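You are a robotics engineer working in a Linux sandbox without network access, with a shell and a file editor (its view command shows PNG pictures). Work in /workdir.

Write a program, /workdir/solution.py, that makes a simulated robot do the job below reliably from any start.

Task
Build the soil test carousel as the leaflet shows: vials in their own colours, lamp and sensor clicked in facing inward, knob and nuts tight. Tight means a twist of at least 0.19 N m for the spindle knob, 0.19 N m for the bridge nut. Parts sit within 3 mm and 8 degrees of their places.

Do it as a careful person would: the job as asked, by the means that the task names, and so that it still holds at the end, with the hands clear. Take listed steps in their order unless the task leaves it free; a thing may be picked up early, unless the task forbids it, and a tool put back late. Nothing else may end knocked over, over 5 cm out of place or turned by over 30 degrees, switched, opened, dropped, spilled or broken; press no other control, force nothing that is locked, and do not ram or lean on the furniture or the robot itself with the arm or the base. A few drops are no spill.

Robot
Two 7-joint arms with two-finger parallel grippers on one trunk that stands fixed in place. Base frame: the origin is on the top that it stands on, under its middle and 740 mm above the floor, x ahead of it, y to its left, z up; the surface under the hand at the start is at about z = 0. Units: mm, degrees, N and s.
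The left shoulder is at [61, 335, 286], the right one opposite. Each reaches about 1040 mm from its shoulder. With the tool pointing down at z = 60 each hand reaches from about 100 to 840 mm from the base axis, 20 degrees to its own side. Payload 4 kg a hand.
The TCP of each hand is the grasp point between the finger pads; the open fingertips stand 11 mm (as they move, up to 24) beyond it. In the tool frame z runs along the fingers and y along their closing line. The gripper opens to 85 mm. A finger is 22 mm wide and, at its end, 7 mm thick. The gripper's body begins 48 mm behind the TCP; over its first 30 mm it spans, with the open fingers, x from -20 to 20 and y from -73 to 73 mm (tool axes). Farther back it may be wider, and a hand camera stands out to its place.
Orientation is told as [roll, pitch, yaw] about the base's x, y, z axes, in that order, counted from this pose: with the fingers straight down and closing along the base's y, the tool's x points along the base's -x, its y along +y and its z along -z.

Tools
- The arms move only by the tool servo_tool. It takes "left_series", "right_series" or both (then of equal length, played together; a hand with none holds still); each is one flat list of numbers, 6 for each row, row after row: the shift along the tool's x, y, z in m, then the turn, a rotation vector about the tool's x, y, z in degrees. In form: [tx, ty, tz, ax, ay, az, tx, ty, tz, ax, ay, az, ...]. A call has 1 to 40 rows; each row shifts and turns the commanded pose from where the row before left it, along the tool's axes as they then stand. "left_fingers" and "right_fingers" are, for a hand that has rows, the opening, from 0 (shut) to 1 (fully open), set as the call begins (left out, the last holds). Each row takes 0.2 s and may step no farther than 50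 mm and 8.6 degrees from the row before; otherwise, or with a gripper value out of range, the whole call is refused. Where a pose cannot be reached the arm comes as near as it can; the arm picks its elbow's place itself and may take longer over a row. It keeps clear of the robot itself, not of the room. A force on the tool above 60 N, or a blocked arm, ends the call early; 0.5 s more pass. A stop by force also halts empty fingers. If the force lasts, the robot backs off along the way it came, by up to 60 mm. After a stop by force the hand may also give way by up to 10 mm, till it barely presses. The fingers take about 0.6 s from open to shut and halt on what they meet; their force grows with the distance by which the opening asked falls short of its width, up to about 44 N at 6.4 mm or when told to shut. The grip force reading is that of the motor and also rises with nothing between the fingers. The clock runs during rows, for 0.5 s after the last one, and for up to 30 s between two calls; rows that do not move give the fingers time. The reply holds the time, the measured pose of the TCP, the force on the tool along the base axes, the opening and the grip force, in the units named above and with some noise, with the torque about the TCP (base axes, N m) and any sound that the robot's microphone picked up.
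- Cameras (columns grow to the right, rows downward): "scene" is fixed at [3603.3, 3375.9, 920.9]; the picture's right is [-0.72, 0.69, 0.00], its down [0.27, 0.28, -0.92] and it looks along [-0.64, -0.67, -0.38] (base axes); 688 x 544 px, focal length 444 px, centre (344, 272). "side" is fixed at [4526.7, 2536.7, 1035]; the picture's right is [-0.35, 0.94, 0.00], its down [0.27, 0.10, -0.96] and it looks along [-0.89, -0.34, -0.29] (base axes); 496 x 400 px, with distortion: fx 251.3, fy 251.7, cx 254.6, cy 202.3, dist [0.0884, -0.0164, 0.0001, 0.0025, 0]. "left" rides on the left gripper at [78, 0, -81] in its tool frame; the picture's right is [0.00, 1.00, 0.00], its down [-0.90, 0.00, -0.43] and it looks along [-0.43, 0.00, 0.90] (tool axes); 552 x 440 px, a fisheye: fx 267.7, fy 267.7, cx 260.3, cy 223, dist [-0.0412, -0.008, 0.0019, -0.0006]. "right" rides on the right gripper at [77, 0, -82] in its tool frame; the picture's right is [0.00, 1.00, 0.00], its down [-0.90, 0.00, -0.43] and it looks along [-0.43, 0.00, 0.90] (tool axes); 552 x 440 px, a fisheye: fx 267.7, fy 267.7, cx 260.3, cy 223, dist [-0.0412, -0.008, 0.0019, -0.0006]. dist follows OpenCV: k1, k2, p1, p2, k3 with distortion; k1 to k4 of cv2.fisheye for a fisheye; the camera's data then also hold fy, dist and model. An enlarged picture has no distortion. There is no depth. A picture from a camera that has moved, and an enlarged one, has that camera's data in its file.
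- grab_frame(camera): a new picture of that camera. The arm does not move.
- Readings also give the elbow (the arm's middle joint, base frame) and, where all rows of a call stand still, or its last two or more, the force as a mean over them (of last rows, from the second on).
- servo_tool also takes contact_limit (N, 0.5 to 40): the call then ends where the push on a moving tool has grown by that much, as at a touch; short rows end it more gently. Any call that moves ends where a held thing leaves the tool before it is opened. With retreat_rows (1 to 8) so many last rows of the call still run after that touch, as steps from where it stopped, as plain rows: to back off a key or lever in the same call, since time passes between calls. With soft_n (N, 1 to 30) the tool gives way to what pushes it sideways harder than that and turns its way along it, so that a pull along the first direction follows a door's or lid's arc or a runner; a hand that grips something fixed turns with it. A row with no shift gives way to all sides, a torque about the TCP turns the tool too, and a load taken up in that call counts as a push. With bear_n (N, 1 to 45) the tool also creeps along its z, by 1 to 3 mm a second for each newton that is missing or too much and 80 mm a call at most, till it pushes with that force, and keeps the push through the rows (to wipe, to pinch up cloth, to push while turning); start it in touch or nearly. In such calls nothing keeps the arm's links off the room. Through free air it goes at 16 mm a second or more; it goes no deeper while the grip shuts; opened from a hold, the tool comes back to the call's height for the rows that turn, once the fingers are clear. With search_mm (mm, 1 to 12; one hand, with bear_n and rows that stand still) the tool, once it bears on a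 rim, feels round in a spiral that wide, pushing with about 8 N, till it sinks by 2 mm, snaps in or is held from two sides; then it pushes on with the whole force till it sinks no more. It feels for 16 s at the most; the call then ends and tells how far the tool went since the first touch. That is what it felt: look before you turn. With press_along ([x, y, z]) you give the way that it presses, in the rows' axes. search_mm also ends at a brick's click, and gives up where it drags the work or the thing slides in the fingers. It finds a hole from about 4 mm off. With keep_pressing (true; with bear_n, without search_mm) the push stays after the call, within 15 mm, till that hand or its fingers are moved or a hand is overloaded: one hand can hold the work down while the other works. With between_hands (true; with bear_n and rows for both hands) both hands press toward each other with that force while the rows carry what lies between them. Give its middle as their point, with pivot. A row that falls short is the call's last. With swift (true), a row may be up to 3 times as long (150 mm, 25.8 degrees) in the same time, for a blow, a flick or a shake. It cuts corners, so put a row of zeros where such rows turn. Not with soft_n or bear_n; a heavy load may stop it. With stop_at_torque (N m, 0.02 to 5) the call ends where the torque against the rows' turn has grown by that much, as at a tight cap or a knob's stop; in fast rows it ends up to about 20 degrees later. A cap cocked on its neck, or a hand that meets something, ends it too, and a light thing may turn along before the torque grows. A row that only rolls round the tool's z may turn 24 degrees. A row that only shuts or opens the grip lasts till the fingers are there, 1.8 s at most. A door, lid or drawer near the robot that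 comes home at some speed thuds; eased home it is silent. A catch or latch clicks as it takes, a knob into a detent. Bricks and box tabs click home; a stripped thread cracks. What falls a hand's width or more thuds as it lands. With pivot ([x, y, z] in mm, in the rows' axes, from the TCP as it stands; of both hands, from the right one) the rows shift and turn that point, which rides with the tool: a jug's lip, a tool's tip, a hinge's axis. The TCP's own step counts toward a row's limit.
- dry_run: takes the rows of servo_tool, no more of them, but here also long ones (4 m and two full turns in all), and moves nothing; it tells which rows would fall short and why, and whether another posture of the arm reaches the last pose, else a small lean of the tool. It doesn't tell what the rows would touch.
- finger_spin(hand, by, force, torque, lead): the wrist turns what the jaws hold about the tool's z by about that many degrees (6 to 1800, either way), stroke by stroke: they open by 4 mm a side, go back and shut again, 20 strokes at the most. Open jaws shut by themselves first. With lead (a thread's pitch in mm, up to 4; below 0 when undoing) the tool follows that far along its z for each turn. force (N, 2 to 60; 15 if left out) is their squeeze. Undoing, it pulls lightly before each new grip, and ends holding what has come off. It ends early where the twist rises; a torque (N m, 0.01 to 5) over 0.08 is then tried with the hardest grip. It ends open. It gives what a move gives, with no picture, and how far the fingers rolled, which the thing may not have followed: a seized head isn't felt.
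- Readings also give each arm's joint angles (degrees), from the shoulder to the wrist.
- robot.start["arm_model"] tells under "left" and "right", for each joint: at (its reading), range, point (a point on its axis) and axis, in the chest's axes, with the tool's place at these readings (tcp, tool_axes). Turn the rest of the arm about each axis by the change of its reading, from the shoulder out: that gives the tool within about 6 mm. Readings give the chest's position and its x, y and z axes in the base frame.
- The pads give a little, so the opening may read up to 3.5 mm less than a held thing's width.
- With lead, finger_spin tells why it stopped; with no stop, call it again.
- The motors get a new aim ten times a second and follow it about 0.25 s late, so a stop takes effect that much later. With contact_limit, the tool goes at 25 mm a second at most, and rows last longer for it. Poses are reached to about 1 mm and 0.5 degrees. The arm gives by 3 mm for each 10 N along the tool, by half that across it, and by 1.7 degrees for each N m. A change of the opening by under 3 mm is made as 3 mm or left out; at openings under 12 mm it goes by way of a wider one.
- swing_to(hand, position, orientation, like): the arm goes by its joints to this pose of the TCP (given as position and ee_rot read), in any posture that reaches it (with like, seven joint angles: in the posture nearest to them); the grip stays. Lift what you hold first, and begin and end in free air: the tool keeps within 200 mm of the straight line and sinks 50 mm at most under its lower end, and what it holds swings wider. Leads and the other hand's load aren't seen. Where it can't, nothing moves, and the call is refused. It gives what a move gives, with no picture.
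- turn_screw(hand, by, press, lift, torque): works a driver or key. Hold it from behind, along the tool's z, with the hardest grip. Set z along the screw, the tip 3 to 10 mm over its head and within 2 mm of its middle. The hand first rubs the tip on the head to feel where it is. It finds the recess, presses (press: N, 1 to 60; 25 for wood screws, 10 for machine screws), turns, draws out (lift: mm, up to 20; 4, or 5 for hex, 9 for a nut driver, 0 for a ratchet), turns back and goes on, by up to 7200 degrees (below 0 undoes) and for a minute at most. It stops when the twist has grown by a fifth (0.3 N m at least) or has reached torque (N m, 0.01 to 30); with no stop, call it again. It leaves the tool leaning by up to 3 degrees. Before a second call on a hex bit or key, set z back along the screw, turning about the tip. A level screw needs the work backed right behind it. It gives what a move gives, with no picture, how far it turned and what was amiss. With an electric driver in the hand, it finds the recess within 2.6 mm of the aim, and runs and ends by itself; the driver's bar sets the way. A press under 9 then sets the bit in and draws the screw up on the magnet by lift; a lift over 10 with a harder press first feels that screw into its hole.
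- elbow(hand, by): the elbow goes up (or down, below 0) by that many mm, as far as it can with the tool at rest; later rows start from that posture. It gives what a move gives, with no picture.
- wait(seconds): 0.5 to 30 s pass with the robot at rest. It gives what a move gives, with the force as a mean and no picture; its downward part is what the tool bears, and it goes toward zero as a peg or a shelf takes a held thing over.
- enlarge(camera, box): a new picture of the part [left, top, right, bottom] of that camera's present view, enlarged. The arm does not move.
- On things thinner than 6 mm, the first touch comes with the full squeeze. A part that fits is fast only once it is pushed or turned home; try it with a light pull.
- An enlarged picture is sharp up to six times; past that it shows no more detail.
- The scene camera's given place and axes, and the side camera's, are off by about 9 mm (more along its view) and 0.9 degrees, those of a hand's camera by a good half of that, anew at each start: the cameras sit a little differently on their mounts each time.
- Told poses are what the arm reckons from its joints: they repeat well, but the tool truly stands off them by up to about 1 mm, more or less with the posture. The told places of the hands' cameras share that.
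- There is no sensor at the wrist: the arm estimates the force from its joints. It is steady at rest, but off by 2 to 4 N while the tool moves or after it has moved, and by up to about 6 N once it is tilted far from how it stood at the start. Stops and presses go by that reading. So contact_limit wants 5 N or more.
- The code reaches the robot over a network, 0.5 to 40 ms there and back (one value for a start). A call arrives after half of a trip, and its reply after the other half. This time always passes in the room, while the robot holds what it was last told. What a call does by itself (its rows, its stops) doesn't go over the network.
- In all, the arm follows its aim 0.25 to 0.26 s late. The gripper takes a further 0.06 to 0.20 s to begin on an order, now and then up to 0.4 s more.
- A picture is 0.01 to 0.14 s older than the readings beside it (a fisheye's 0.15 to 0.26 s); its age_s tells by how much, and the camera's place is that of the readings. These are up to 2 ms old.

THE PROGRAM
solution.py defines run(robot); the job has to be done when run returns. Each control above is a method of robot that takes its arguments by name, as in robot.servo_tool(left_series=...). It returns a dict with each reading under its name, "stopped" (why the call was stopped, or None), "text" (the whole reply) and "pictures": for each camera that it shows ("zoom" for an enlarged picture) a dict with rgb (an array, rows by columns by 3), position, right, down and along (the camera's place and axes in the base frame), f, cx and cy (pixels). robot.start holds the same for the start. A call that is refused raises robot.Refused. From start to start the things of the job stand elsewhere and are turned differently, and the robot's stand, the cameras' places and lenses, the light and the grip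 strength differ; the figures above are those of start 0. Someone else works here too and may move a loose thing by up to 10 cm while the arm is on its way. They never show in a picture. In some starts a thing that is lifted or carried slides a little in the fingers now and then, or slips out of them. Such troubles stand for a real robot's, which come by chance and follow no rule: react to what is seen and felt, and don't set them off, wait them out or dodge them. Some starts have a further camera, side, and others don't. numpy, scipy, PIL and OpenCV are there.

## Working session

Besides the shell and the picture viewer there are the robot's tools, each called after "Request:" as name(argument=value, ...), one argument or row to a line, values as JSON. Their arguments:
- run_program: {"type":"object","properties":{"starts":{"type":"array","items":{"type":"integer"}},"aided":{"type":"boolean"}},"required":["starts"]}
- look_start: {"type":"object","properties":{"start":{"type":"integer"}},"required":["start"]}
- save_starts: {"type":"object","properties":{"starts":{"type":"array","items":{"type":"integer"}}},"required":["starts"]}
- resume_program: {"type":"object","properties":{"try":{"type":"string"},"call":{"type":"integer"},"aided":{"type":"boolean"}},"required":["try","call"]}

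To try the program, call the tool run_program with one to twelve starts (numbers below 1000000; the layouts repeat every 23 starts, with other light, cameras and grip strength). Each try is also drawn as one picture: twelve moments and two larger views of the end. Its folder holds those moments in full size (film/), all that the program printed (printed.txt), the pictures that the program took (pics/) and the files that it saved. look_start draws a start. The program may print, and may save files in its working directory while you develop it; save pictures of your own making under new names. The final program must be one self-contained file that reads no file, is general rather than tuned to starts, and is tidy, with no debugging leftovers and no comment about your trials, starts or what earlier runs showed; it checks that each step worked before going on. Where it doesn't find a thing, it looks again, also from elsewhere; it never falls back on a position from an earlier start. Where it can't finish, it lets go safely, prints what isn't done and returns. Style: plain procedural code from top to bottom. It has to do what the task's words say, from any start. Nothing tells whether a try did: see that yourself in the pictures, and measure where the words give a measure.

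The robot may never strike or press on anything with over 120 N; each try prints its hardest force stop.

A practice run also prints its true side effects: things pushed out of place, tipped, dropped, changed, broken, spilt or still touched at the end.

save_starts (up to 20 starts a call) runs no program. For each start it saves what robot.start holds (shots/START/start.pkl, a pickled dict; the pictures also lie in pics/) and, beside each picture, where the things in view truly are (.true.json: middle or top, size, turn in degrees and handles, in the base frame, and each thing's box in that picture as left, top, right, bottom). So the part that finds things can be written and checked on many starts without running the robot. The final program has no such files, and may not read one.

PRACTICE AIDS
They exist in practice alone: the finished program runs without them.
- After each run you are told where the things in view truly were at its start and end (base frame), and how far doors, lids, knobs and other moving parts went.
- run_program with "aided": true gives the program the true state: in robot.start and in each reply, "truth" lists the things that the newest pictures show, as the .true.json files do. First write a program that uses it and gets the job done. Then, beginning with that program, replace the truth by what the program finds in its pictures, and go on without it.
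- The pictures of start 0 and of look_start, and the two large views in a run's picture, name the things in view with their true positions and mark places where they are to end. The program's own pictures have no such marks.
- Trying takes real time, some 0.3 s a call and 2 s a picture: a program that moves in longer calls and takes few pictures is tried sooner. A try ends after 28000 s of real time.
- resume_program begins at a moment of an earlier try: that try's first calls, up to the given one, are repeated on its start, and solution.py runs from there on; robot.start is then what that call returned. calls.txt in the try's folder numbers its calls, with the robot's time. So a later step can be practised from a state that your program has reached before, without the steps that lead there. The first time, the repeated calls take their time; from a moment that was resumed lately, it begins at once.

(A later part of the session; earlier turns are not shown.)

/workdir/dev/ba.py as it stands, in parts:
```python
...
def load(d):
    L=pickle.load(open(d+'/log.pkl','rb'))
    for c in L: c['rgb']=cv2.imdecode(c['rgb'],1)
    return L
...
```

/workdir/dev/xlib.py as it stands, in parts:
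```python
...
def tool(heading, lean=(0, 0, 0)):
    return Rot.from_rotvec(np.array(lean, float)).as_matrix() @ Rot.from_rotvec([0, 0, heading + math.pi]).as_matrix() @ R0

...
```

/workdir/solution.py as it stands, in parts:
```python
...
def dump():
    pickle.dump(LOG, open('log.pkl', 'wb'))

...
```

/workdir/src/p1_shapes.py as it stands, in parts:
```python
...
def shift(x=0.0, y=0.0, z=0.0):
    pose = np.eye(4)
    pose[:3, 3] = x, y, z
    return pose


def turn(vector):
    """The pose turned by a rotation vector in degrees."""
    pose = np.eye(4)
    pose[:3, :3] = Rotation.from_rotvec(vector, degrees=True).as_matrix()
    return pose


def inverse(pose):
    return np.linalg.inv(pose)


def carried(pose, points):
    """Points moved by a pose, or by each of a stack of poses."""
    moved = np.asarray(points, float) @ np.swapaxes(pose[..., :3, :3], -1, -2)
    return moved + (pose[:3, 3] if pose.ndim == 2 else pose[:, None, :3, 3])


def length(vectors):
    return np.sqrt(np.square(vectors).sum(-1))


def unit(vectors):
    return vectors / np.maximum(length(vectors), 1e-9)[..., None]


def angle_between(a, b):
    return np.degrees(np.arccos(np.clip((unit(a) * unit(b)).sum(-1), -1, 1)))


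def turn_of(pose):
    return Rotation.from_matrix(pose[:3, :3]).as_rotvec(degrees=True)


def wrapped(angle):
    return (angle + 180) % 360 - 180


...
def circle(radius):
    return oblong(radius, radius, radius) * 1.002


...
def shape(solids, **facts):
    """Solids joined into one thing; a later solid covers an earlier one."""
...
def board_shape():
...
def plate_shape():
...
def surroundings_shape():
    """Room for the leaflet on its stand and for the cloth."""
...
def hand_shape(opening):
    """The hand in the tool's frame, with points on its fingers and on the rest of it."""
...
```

```bash
cd /workdir && cat > src/p2_motion.py <<'E'


# ---------------------------------------------------------------- what is known

HANDS = ('left', 'right')
OTHER = dict(left='right', right='left')
SHOULDER = dict(left=np.array([60.0, 330, 286]), right=np.array([60.0, -330, 286]))
UPPER_ARM, FOREARM, WRIST, LONGEST, SHORTEST = 420.8, 314.4, 309.5, 728.0, 265.0
OPEN = 85
MAP_CORNER, MAP_SIZE = np.array([-300, -900]), (1500, 1800)

shapes = {}   # name -> shape
places = {}   # name -> pose in the base frame, for the things whose place is known
state = {}    # the robot, its last readings, and what is known of each hand


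def scene(*without):
    return [(shapes[name], pose) for name, pose in places.items() if name not in without]


def height_maps(*without):
    """The top of everything, widened a little, widened more, and widened for travel."""
    patches = [(float(corners[:, 2].max()), corners[:, :2]) for form, pose in scene(*without)
               for corners in (carried(pose, piece['corners']) for piece in form['solids'])]
    patches += [(350.0, circle(62) + SHOULDER[hand][:2]) for hand in HANDS]
    tops = np.zeros(MAP_SIZE, np.float32)
    for top, corners in sorted(patches, key=lambda patch: patch[0]):
        ring = cv2.convexHull(np.int32((corners - MAP_CORNER)[:, ::-1] * 8))
        cv2.fillConvexPoly(tops, ring, top, shift=3)
    return [cv2.dilate(tops, cv2.getStructuringElement(form, (size, size)))
            for form, size in [(cv2.MORPH_ELLIPSE, 3), (cv2.MORPH_ELLIPSE, 11), (cv2.MORPH_RECT, 61)]]


def sunk(points, tops):
    """How far the deepest of the points lies under a height map."""
    cell = (points[..., :2] + (0.5 - MAP_CORNER)).astype(int)
    under = tops[cell[..., 0].clip(0, MAP_SIZE[0] - 1), cell[..., 1].clip(0, MAP_SIZE[1] - 1)]
    return (under - points[..., 2]).max(-1)


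# ---------------------------------------------------------------- reach

def tool_pose(position, heading, lean=(0, 0)):
    """The tool with its camera toward the heading and its back leaning toward the vector lean."""
    return shift(*position) @ turn([-lean[1], lean[0], 0]) @ turn(heading * Z) @ FLIP


def posture(hand, poses):
    """Tool poses as wrist distance and bearing from the shoulder, height, lean and twist."""
    x, z = poses[..., :3, 0], poses[..., :3, 2]
    wrist = poses[..., :3, 3] - WRIST * z - SHOULDER[hand]
    bearing = np.degrees(np.arctan2(wrist[..., 1], wrist[..., 0]))
    level = x + (x[..., 2] / np.maximum(1 - z[..., 2], 1e-6))[..., None] * (z - Z)
    twist = wrapped(np.degrees(np.arctan2(level[..., 1], level[..., 0])) - bearing)
    lean = -unit(z[..., :2]) * angle_between(z, -Z)[..., None]
    return np.stack([length(wrist[..., :2]), bearing, poses[..., 2, 3], lean[..., 0], lean[..., 1], twist], -1)


def posed(hand, stance):
    """The tool pose of a posture, drawn in where the arm is too short for it."""
    distance, bearing, height, lean_x, lean_y, twist = stance
    pose = tool_pose([0, 0, height], bearing + twist, (lean_x, lean_y))
    rise = height - WRIST * pose[2, 2] - SHOULDER[hand][2]
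    distance = min(distance, math.sqrt(max(LONGEST ** 2 - rise ** 2, 0)))
    pose[:2, 3] = (SHOULDER[hand] + turn(bearing * Z)[:3, 0] * distance + WRIST * pose[:3, 2])[:2]
    return pose


def strain(hand, poses):
    """How awkward each tool pose is for the arm; infinite out of reach."""
    z = poses[:, :3, 2]
    wrist = poses[:, :3, 3] - WRIST * z - SHOULDER[hand]
    span, way = length(wrist), unit(wrist)
    out = (UPPER_ARM ** 2 - FOREARM ** 2 + span ** 2) / (2 * span)
    elbow = way * out[:, None] + unit(Z - way * way[:, 2:]) * np.sqrt((UPPER_ARM ** 2 - out ** 2).clip(0))[:, None]
    bend = angle_between(wrist - elbow, z)
    stance = posture(hand, poses)
    lean, twist = length(stance[:, 3:5]), np.abs(stance[:, 5])
    cost = ((span - 690).clip(0) / 40 + (bend - 100).clip(0) / 15 + (20 - bend).clip(0) / 10
            + (twist - 110).clip(0) / 50 + (lean / 45) ** 2)
    fits = (span < LONGEST) & (span > SHORTEST) & (stance[:, 0] > 170) & (bend < 113) & (twist < 160) & (lean < 62)
    return np.where(fits & (np.abs(stance[:, 1]) < 115), cost, np.inf)


# ---------------------------------------------------------------- moving

def reading(hand, name):
    return np.array(state['reply'][f'{hand}_{name}'], float)


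def told(hand):
    pose = shift(*reading(hand, 'position'))
    pose[:3, :3] = Rotation.from_euler('xyz', reading(hand, 'ee_rot'), degrees=True).as_matrix() @ np.diag([-1, 1, -1])
    return pose


def apart(a, b):
    """The distance and the angle between two poses."""
    return length(a[:3, 3] - b[:3, 3]), length(turn_of(inverse(a) @ b))


def rows_through(start, poses, step, swing=8.0):
    rows = []
    for goal in poses:
        distance, angle = apart(start, goal)
        count = math.ceil(max(distance / step, angle / swing) - 1e-3)
        move, spin = goal[:3, 3] - start[:3, 3], turn_of(inverse(start) @ goal)
        for k in range(count):
            axes = (start @ turn(spin * k / count))[:3, :3]
            rows.append([*(move @ axes / count / 1000), *(spin / count)])
        start = goal
    return rows


def glide(hand, poses, step=40.0, opening=None, rest=0, **options):
    """Moves straight from pose to pose, then rests for some rows. Tells whether it got there."""
    arm = state[hand]
    rows = rows_through(arm['aim'], poses, step) + [[0.0] * 6] * rest
    if opening is not None:
        options[f'{hand}_fingers'] = opening / OPEN
    whole = True
    for first in range(0, len(rows), 40):
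        series = [float(value) for row in rows[first:first + 40] for value in row]
        state['reply'] = state['robot'].servo_tool(**{f'{hand}_series': series}, **options)
        if state['reply']['stopped'] or 'out of reach' in state['reply']['text']:
            whole = False
            break
    goal, now = (poses[-1] if poses else arm['aim']), told(hand)
    distance, angle = apart(goal, now)
    arrived = whole and distance < 4 and angle < 3
    if arrived and 'bear_n' not in options:
        trust = 0.0 if 'contact_limit' in options or not poses else 0.25
        arm['aim'] = between(goal, now, trust)
    else:
        arm['aim'] = now
    return arrived


def between(a, b, share):
    pose = a @ turn(turn_of(inverse(a) @ b) * share)
    pose[:3, 3] += (b[:3, 3] - a[:3, 3]) * share
    return pose


def settle(hand, goal, point=(0, 0, 0), within=0.3):
    """Corrects the last fraction of a millimetre at a point that rides with the tool."""
    for _ in range(4):
        miss = carried(goal, point) - carried(told(hand), point)
        if length(miss[:2]) < within and abs(miss[2]) < 2 * within:
            return
        glide(hand, [shift(*0.8 * miss) @ state[hand]['aim']], rest=1)


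def route(hand, goal, load=()):
    """Poses that lead over everything to the goal; load is the points of what the hand holds."""
    start = state[hand]['aim']
    first, last = posture(hand, start), posture(hand, goal)
    joint = reading(hand, 'joint angles')[6] * (1 if hand == 'right' else -1)
    first[5] += 360 * round((joint - first[5]) / 360)
    change = last - first
    far = math.hypot(change[0], math.radians(change[1]) * max(first[0], last[0])) + 5 * length(change[3:5])
    count = math.ceil(max(far / 35, (abs(change[1] + change[5]) + length(change[3:5])) / 7.5, 1))
    stances = np.linspace(first, last, count + 1)
    form = hand_shape(OPEN)
    points = np.vstack([form['fingers'][::8], form['body'][::8], [[0, 0, 25]], *load])
    tops = height_maps()[2]
    for _ in range(3):
        stances[:, 2] += (sunk(carried(np.array([posed(hand, s) for s in stances]), points), tops) + 15).clip(0)
        stances[:, 2] = np.minimum(np.maximum.accumulate(stances[:, 2]), np.maximum.accumulate(stances[::-1, 2])[::-1])
    return [posed(hand, stance) for stance in stances] + [goal]


def travel(hand, goal, opening=None, load=()):
    """Takes the hand over everything to the goal, with the other hand out of its way."""
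    park(OTHER[hand])
    poses = route(hand, goal, load)
    samples = [poses[i] for i in np.unique(np.linspace(0, len(poses) - 1, 14).round().astype(int))]
    rows = rows_through(state[hand]['aim'], samples, 4000, 170)
    if rows:
        trial = state['robot'].dry_run(**{f'{hand}_series': [float(value) for row in rows for value in row]})
        if 'fall short' in trial['text']:
            return False
    state[hand]['parked'] = False
    return glide(hand, poses, 45, opening, rest=1)


def park(hand):
    """Lifts the hand away to its own side."""
    side = 1 if hand == 'left' else -1
    if not state[hand]['parked']:
        goal = tool_pose(SHOULDER[hand] + [130, 330 * side, 30], 30 * side)
        state[hand]['parked'] = glide(hand, route(hand, goal), 45)
E
cat > src/p3_camera.py <<'E'


# ---------------------------------------------------------------- pictures

def camera_pose(picture):
    pose = shift(*picture['position'])
    pose[:3, :3] = Rotation.from_matrix(np.array([picture['right'], picture['down'], picture['along']]).T).as_matrix()
    return pose


def eye_of(view):
    """Where the camera of a view really stood."""
    return view['pose'] @ state[view['hand']]['mount']


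def pixels(view, points):
    local = carried(inverse(eye_of(view)), points)
    if 'dist' in view:
        radius = np.maximum(length(local[..., :2]), 1e-9)
        angle = np.arctan2(radius, local[..., 2])
        scale = angle * np.polyval([*view['dist'][::-1], 1], angle ** 2) / radius
    else:
        scale = 1 / np.maximum(local[..., 2], 1e-3)
    return local[..., :2] * (view['f'] * scale)[..., None] + [view['cx'], view['cy']]


def sampled(image, spots):
    """The image at the given pixels, zero outside it."""
    flat = np.float32(spots.reshape(-1, 2).clip(-9, 9999))
    grid = np.resize(flat, (len(flat) // 1024 + 1, 1024, 2))
    values = cv2.remap(image, grid, None, cv2.INTER_LINEAR)
    return values.reshape(-1, *image.shape[2:])[:len(flat)].reshape(*spots.shape[:-1], *image.shape[2:])


def in_frame(view, spots, margin=2):
    height, width = view['rgb'].shape[:2]
    return ((spots > margin) & (spots < [width - 1 - margin, height - 1 - margin])).all(-1)


def view_of(hand, picture):
    view = {key: picture[key] for key in ('rgb', 'f', 'cx', 'cy')}
    if picture.get('model') == 'fisheye':
        view['dist'] = picture['dist']
    view.update(hand=hand, pose=camera_pose(picture), tool=told(hand), maps={},
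                opening=min(OPEN, max(0, round(float(reading(hand, 'width'))))))
    return view


def snap(hand, centre, half):
    """An enlarged picture of the space within half of the centre."""
    lens = state[hand]['lens']
    whole = dict(lens, pose=told(hand) @ inverse(lens['tool']) @ lens['pose'])
    eye = eye_of(whole)
    middle = pixels(whole, centre)
    radius = max(46, lens['f'] * math.atan2(half, length(centre - eye[:3, 3])))
    size = lens['rgb'].shape[1::-1]
    middle = middle.clip(40, np.array(size) - 40)
    box = [*np.maximum(middle - radius, 0), *np.minimum(middle + radius, size)]
    reply = state['robot'].enlarge(camera=hand, box=[int(round(value)) for value in box])
    return view_of(hand, reply['pictures']['zoom'])


def viewpoints(hand, centre, distance):
    """Tool poses from which the camera sees the centre clear of the fingers, and their costs."""
    home = unit((SHOULDER[hand] - centre)[:2])
    leans = [(0, 0), *(22 * turn(k * 45 * Z)[:2, 0] for k in range(8)), 35 * home, 50 * home]
    poses = np.array([tool_pose(centre, heading, lean) @ shift(-35, 0, 81 - distance)
                      for lean in leans for heading in range(0, 360, 30)])
    form = hand_shape(OPEN)
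    points = np.vstack([form['fingers'][::8], form['body'][::8]])
    free = sunk(carried(poses, points), height_maps()[2]) < -15
    return poses, np.where(free, strain(hand, poses), np.inf)


def look(hands, centre, half, distance, earlier=(), wish=None):
    """A picture of a place, from a side unlike those of the earlier views; None out of reach."""
    choices = []
    for hand in hands:
        poses, costs = viewpoints(hand, centre, distance)
        for pose, cost in zip(poses[np.isfinite(costs)], costs[np.isfinite(costs)]):
            eye = carried(pose, [78, 0, -81])
            cost += 1.5 * state[hand]['parked'] + apart(pose, state[hand]['aim'])[1] / 400
            for view in earlier:
                cost += 3 * max(0, 1 - angle_between(eye - centre, view['pose'][:3, 3] - centre) / 45) ** 2
                cost += max(0, 1 - angle_between(pose[:3, 0], view['tool'][:3, 0]) / 120) * (view['hand'] == hand)
            choices.append((cost + (wish(eye) if wish else 0), len(choices), hand, pose))
    for _, _, hand, pose in sorted(choices)[:6]:
        if travel(hand, pose, OPEN):
            return snap(hand, centre, half)
    return None


# ---------------------------------------------------------------- finding the kit

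def kit_guess(views):
    """The kit's pose from wide pictures, by the blue mat on the green table, and how well it matches."""
    cell, reach = 6, 1300
    axis = np.arange(-reach, reach + 1, cell)
    ground = np.stack([*np.meshgrid(axis, axis, indexing='ij'), np.full((len(axis),) * 2, MAT_TOP)], -1)
    signs, seen = np.zeros((*ground.shape[:2], 2), np.float32), np.zeros(ground.shape[:2], np.float32)
    for view in views:
        spots = pixels(view, ground)
        rgb = sampled(np.float32(view['rgb']), spots)
        red, green, blue = np.moveaxis(np.log(rgb + 8), -1, 0)
        way = unit(ground - view['pose'][:3, 3])
        good = (rgb.max(-1) > 60) & (rgb[..., 0] < 250) & (way[..., 2] < -0.4) & in_frame(view, spots)
        mat = ((blue - red - 0.04) / 0.08).clip(-1, 1) * (green - blue < 0.1) - (green - blue >= 0.1)
        wood = ((red - blue - 0.3) / 0.15).clip(0, 1)
        signs += np.stack([mat, wood], -1) * good[..., None]
        seen += good
    signs /= np.maximum(seen, 1)[..., None]

    x, y = np.meshgrid(*[np.arange(-450, 451, cell)] * 2, indexing='ij')
    def inside(a, b, middle_x, middle_y=0):
        return (np.abs(x - middle_x) < a) & (np.abs(y - middle_y) < b)
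    racks = sum(inside(19, 19, a, b) for a in (67.5, 127.5) for b in (150, 205, 260))
    mat = 2.0 * inside(155, 352, 12.5) - inside(195, 392, 12.5) - 2 * inside(75, 97.5, -4) - 2 * racks
    pattern = np.float32(np.stack([mat, 4 * racks], -1))
    best = (-np.inf, None)
    for angle in range(0, 360, 3):
        spin = cv2.getRotationMatrix2D((75, 75), angle, 1)
        match = cv2.matchTemplate(signs, cv2.warpAffine(pattern, spin, x.shape), cv2.TM_CCORR)
        _, score, _, (column, row) = cv2.minMaxLoc(match)
        if score > best[0]:
            best = (score, shift(axis[row + 75], axis[column + 75]) @ turn(angle * Z))
    return best[1], best[0] / np.abs(mat).sum()
E
cat > dev/offline.py <<'E'
import sys, pickle, glob, json, time, os
for f in sorted(glob.glob('/workdir/src/p*.py')): exec(compile(open(f).read(), f, 'exec'))
def truth_kit(s):
    T=[]
    for f in glob.glob(f'/workdir/shots/{s%23}/pics/*.true.json'): T+=json.load(open(f))['things']
    b=[t for t in T if t['name']=='funnel bridge'][0]
    return shift(*b['centre'][:2])@turn((b['yaw']-90)*Z)@shift(12.5,-228)
def sheet(ims,out='/workdir/pics/m.png',width=2200):
    rows=[[]]
    for i in ims:
        if sum(k.shape[1] for k in rows[-1])+i.shape[1]>width: rows.append([])
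        rows[-1].append(i)
    W=np.zeros((sum(max(k.shape[0] for k in r) for r in rows),width,3),np.uint8);y=0
    for r in rows:
        x=0
        for k in r: W[y:y+k.shape[0],x:x+k.shape[1]]=k;x+=k.shape[1]
        y+=max(k.shape[0] for k in r)
    cv2.imwrite(out,W[...,::-1])
E
cat > dev/t1.py <<'E'
exec(open('/workdir/dev/offline.py').read())
for s in range(23):
    st=pickle.load(open(f'shots/{s}/start.pkl','rb')); state['reply']=st
    for h in HANDS: state[h]=dict(mount=STILL)
    V=[view_of(h,st['pictures'][h]) for h in HANDS]
    t=time.time(); K,q=kit_guess(V)
    print(s,np.round(apart(K,truth_kit(s)),1),round(q,2),round(time.time()-t,1),end=' | ')
E
python3 dev/t1.py
```

```text
0 [5.5 0. ] 0.68 1.2 | 1 [4.7 0. ] 0.73 1.2 | 2 [5.5 0. ] 0.67 1.2 | 3 [6.7 0. ] 0.68 1.2 | 4 [2.5 0. ] 0.71 1.2 | 5 [2.1 0. ] 0.75 1.2 | 6 [4. 0.] 0.74 1.2 | 7 [8.4 0. ] 0.74 1.3 | 8 [2. 0.] 0.76 1.1 | 9 [4. 0.] 0.78 1.2 | 10 [5.5 0. ] 0.65 1.2 | 11 [4. 0.] 0.73 1.3 | 12 [6. 0.] 0.74 1.1 | 13 [0.5 0. ] 0.65 1.2 | 14 [4. 0.] 0.66 1.1 | 15 [4. 0.] 0.73 1.2 | 16 [4. 0.] 0.69 1.2 | 17 [6. 0.] 0.7 1.0 | 18 [3.2 0. ] 0.73 1.2 | 19 [2.5 0. ] 0.8 1.2 | 20 [8.1 0. ] 0.74 1.2 | 21 [3.2 0. ] 0.67 1.2 | 22 [2.1 0. ] 0.77 1.2 | 
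```

```bash
cd /workdir && cat > dev/x8.py <<'E'

import pickle
def run(robot):
    state.update(robot=robot, reply=robot.start)
    for hand in HANDS:
        state[hand] = dict(mount=STILL, aim=told(hand), parked=False)
        state[hand]['lens'] = view_of(hand, robot.start['pictures'][hand])
    shapes.update(board=board_shape(), plate=plate_shape(), surroundings=surroundings_shape())
    kit, match = kit_guess([state[hand]['lens'] for hand in HANDS])
    places.update(board=kit, plate=kit, surroundings=kit)
    log = dict(kit=kit, views=[], truth=list(robot.start['truth']))
    dry = robot.dry_run
    def dry_run(**kw):
        rep = dry(**kw)
        if 'fall short' in rep['text']: print('DRY', rep['text'][:200], file=open('dry.txt', 'a'))
        return rep
    state['robot'] = type('R', (), dict(dry_run=staticmethod(dry_run), servo_tool=staticmethod(robot.servo_tool), enlarge=staticmethod(robot.enlarge)))
    def keep(view, tag):
        if view is None:
            print('none', tag); return []
        if state['reply']['stopped'] or 'out of reach' in state['reply']['text']: print(tag, state['reply']['text'][-200:])
        log['views'].append(dict(view, rgb=cv2.imencode('.png', view['rgb'])[1], tag=tag))
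        return [view]
    def nearer(p): return min(HANDS, key=lambda h: length(p - SHOULDER[h]))
    for hand in HANDS:
        seen = []
        for k in range(4):
            seen += keep(look([hand], carried(kit, [0, 0, 26]), 120, 240, seen), 'plate')
        for y in (-360, -180, 0, 180, 360):
            c = carried(kit, [35, y, 20])
            if nearer(c) == hand:
                seen = []
                for k in range(2):
                    seen += keep(look([hand], c, 215, 340, seen), 'survey')
    T = {}
    for t in robot.start['truth'] + robot.grab_frame(camera='scene')['truth']:
        T[t['name'] + ('' if t['name'] != 'long spacer' else str(int(carried(inverse(kit), t['centre'])[1] > 0)))] = t
    log['truth'] = T
    for name, t in sorted(T.items(), key=lambda kv: kv[1]['centre'][1]):
        c = np.array(t['centre']); seen = []
        for k in range(2):
            seen += keep(look([nearer(c)], c, max(t['size']) / 2 + 22, 205, seen), name)
    pickle.dump(log, open('log.pkl', 'wb'))
    print(len(T), state['reply']['time_s'])
E
cat src/p*.py dev/x8.py > solution.py
```

```text
(no output)
```

Request:
run_program(
  starts=[14,0],
  aided=true,
)

```text
start 14: the program ran to its end; ended at 242 s after 154 calls; force stops 0; side effects: none; picture: runs/011_start14/film.png
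truly, at the start (base frame, mm): spindle bearing middle [711.0, -263.0, 17.0], turned -136.0 degrees; vial carousel middle [525.0, -385.0, 35.0], turned 115.0 degrees; red vial middle [461.0, -8.0, 37.0], turned 161.0 degrees; orange vial middle [686.0, 58.0, 37.0], turned 7.0 degrees; yellow vial middle [588.0, 157.0, 37.0], turned -106.0 degrees; green vial middle [689.0, 197.0, 26.0], turned 63.0 degrees; blue vial middle [513.0, -41.0, 37.0], turned -64.0 degrees; purple vial middle [491.0, 68.0, 37.0], turned 63.0 degrees; long spacer middle [500.0, -515.0, 52.0], turned 90.0 degrees; long spacer middle [500.0, 115.0, 52.0], turned 90.0 degrees; funnel bridge middle [575.0, 28.0, 29.0], turned 90.0 degrees; feed funnel middle [512.0, 181.0, 26.0], turned -17.0 degrees; spindle knob middle [758.0, -397.0, 23.0], turned 10.0 degrees; test lamp middle [682.0, -432.0, 26.0], turned -144.0 degrees; colour sensor middle [747.0, 114.0, 25.0], turned -154.0 degrees; bridge nut middle [594.0, -527.0, 23.0], turned -34.0 degrees
truly, at the end (base frame, mm): spindle bearing middle [711.0, -263.0, 17.0], turned -136.0 degrees; vial carousel middle [525.0, -385.0, 35.0], turned 115.0 degrees; red vial middle [461.0, -8.0, 37.0], turned 161.0 degrees; orange vial middle [686.0, 58.0, 37.0], turned 7.0 degrees; yellow vial middle [588.0, 157.0, 37.0], turned -106.0 degrees; green vial middle [689.0, 197.0, 26.0], turned 63.0 degrees; blue vial middle [513.0, -41.0, 37.0], turned -64.0 degrees; purple vial middle [491.0, 68.0, 37.0], turned 63.0 degrees; long spacer middle [500.0, -515.0, 52.0], turned 90.0 degrees; long spacer middle [500.0, 115.0, 52.0], turned 90.0 degrees; funnel bridge middle [575.0, 28.0, 29.0], turned 90.0 degrees; feed funnel middle [512.0, 181.0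, 26.0], turned -17.0 degrees; spindle knob middle [758.0, -397.0, 23.0], turned 10.0 degrees; test lamp middle [682.0, -432.0, 26.0], turned -144.0 degrees; colour sensor middle [747.0, 114.0, 25.0], turned -154.0 degrees; bridge nut middle [594.0, -527.0, 23.0], turned -34.0 degrees
16 241.8

start 0: the program ran to its end; ended at 260 s after 157 calls; force stops 0; side effects: none; picture: runs/011_start0/film.png
truly, at the start (base frame, mm): spindle bearing middle [693.0, 332.0, 17.0], turned 111.0 degrees; vial carousel middle [699.0, 175.0, 35.0], turned -14.0 degrees; red vial middle [185.0, 64.0, 37.0], turned -105.0 degrees; orange vial middle [121.0, 156.0, 26.0], turned 77.0 degrees; yellow vial middle [212.0, 271.0, 37.0], turned -15.0 degrees; green vial middle [250.0, 74.0, 37.0], turned -65.0 degrees; blue vial middle [270.0, 215.0, 37.0], turned 154.0 degrees; purple vial middle [220.0, 343.0, 37.0], turned -99.0 degrees; long spacer middle [815.0, 100.0, 52.0], turned 180.0 degrees; long spacer middle [185.0, 100.0, 52.0], turned 180.0 degrees; funnel bridge middle [272.0, 175.0, 29.0], turned -180.0 degrees; feed funnel middle [346.0, 81.0, 37.0], turned -148.0 degrees; spindle knob middle [541.0, 352.0, 23.0], turned -57.0 degrees; test lamp middle [791.0, 346.0, 26.0], turned -163.0 degrees; colour sensor middle [112.0, 264.0, 15.0], turned 140.0 degrees; bridge nut middle [837.0, 236.0, 23.0], turned -163.0 degrees
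truly, at the end (base frame, mm): spindle bearing middle [693.0, 332.0, 17.0], turned 111.0 degrees; vial carousel middle [699.0, 175.0, 35.0], turned -14.0 degrees; red vial middle [185.0, 64.0, 37.0], turned -105.0 degrees; orange vial middle [121.0, 156.0, 26.0], turned 77.0 degrees; yellow vial middle [212.0, 271.0, 37.0], turned -15.0 degrees; green vial middle [250.0, 74.0, 37.0], turned -65.0 degrees; blue vial middle [270.0, 215.0, 37.0], turned 154.0 degrees; purple vial middle [220.0, 343.0, 37.0], turned -99.0 degrees; long spacer middle [185.0, 100.0, 52.0], turned 180.0 degrees; funnel bridge middle [272.0, 175.0, 29.0], turned -180.0 degrees; feed funnel middle [346.0, 81.0, 37.0], turned -148.0 degrees; spindle knob middle [541.0, 352.0, 23.0], turned -57.0 degrees; test lamp middle [791.0, 346.0, 26.0], turned -163.0 degrees; colour sensor middle [112.0, 264.0, 15.0], turned 140.0 degrees; bridge nut middle [309.0, 354.0, 23.0], turned -152.0 degrees; payload base middle [500.0, 184.0, 68.0], turned 180.0 degrees
16 259.8
```

```bash
cd /workdir; cat runs/011*/dry.txt | cut -c1-200 | head -20
```

```text
cat: 'runs/011*/dry.txt': No such file or directory
```

```bash
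cd /workdir; cat >> dev/offline.py <<'E'
def load(d):
    L=pickle.load(open(d+'/log.pkl','rb'))
    for v in L['views']: v['rgb']=cv2.imdecode(v['rgb'],1); v['maps']={}
    return L
E
python3 - <<'E'
exec(open('/workdir/dev/offline.py').read())
L=load('runs/011_start14')
ims=[]
for v in L['views'][:36]:
    im=cv2.resize(v['rgb'],None,fx=.43,fy=.43,interpolation=cv2.INTER_AREA); cv2.putText(im,v['hand'][0]+' '+v['tag']+' %d'%v['f'],(2,12),0,0.45,(255,0,255)); ims.append(im)
print([v['rgb'].shape[:2] for v in L['views'][:12]])
sheet(ims,width=2150)
E
```

```text
[(552, 552), (552, 552), (552, 552), (552, 552), (552, 552), (552, 552), (552, 552), (552, 552), (552, 552), (552, 552), (552, 552), (552, 552)]
```

View /workdir/pics/m.png

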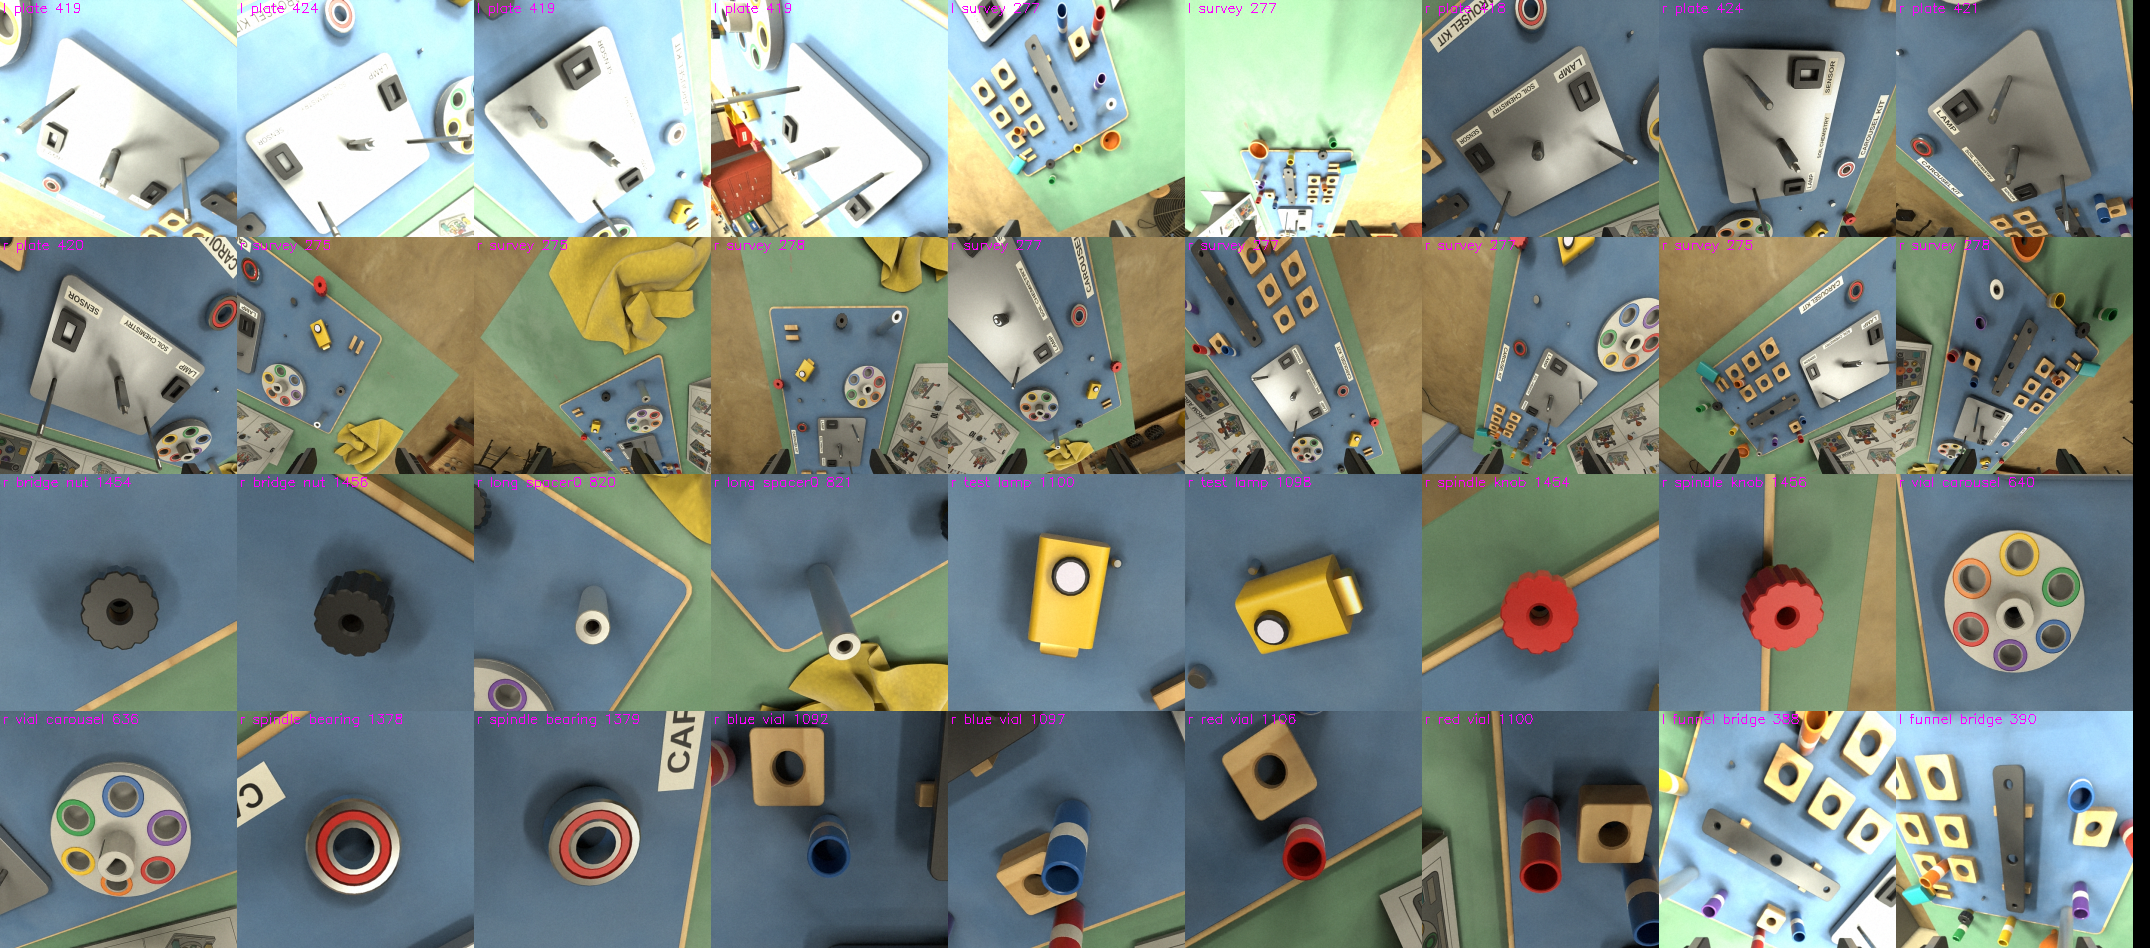

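```bash
cd /workdir && python3 - <<'E'
s=open('src/p2_motion.py').read()
s=s.replace('''    """The top of everything, widened a little, widened more, and widened for travel."""
    patches = [(float(corners[:, 2].max()), corners[:, :2]) for form, pose in scene(*without)
               for corners in (carried(pose, piece['corners']) for piece in form['solids'])]
''','''    """The top of everything, widened a little, widened more, and widened for travel."""
    return drawn_maps(tuple((name, pose.tobytes()) for name, pose in places.items() if name not in without))


@functools.lru_cache(3)
def drawn_maps(things):
    bodies = [carried(np.frombuffer(pose).reshape(4, 4), piece['corners'])
              for name, pose in things for piece in shapes[name]['solids']]
    patches = [(float(corners[:, 2].max()), corners[:, :2]) for corners in bodies]
''')
open('src/p2_motion.py','w').write(s)
s=open('dev/x8.py').read()
s=s.replace("enlarge=staticmethod(robot.enlarge)","enlarge=staticmethod(enlarge)")
s=s.replace("    state['robot'] = type","""    more = []
    def enlarge(**kw):
        rep = robot.enlarge(**kw)
        more.extend(rep['truth'])
        return rep
    state['robot'] = type""")
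s=s.replace("robot.grab_frame(camera='scene')['truth']:","robot.grab_frame(camera='scene')['truth'] + more:")
s=s.replace("t['name'] != 'long spacer'","t['name'] not in ('long spacer', 'bridge nut')")
s=s.replace("        c = np.array(t['centre']); seen = []\n","        c = np.array(t['centre']); seen = []\n        if name == 'payload base': continue\n")
s=s.replace("    print(len(T), state['reply']['time_s'])","    import time\n    print(len(T), state['reply']['time_s'], round(time.process_time()))")
open('dev/x8.py','w').write(s)
E
cat src/p*.py dev/x8.py > solution.py
```

```text
(no output)
```

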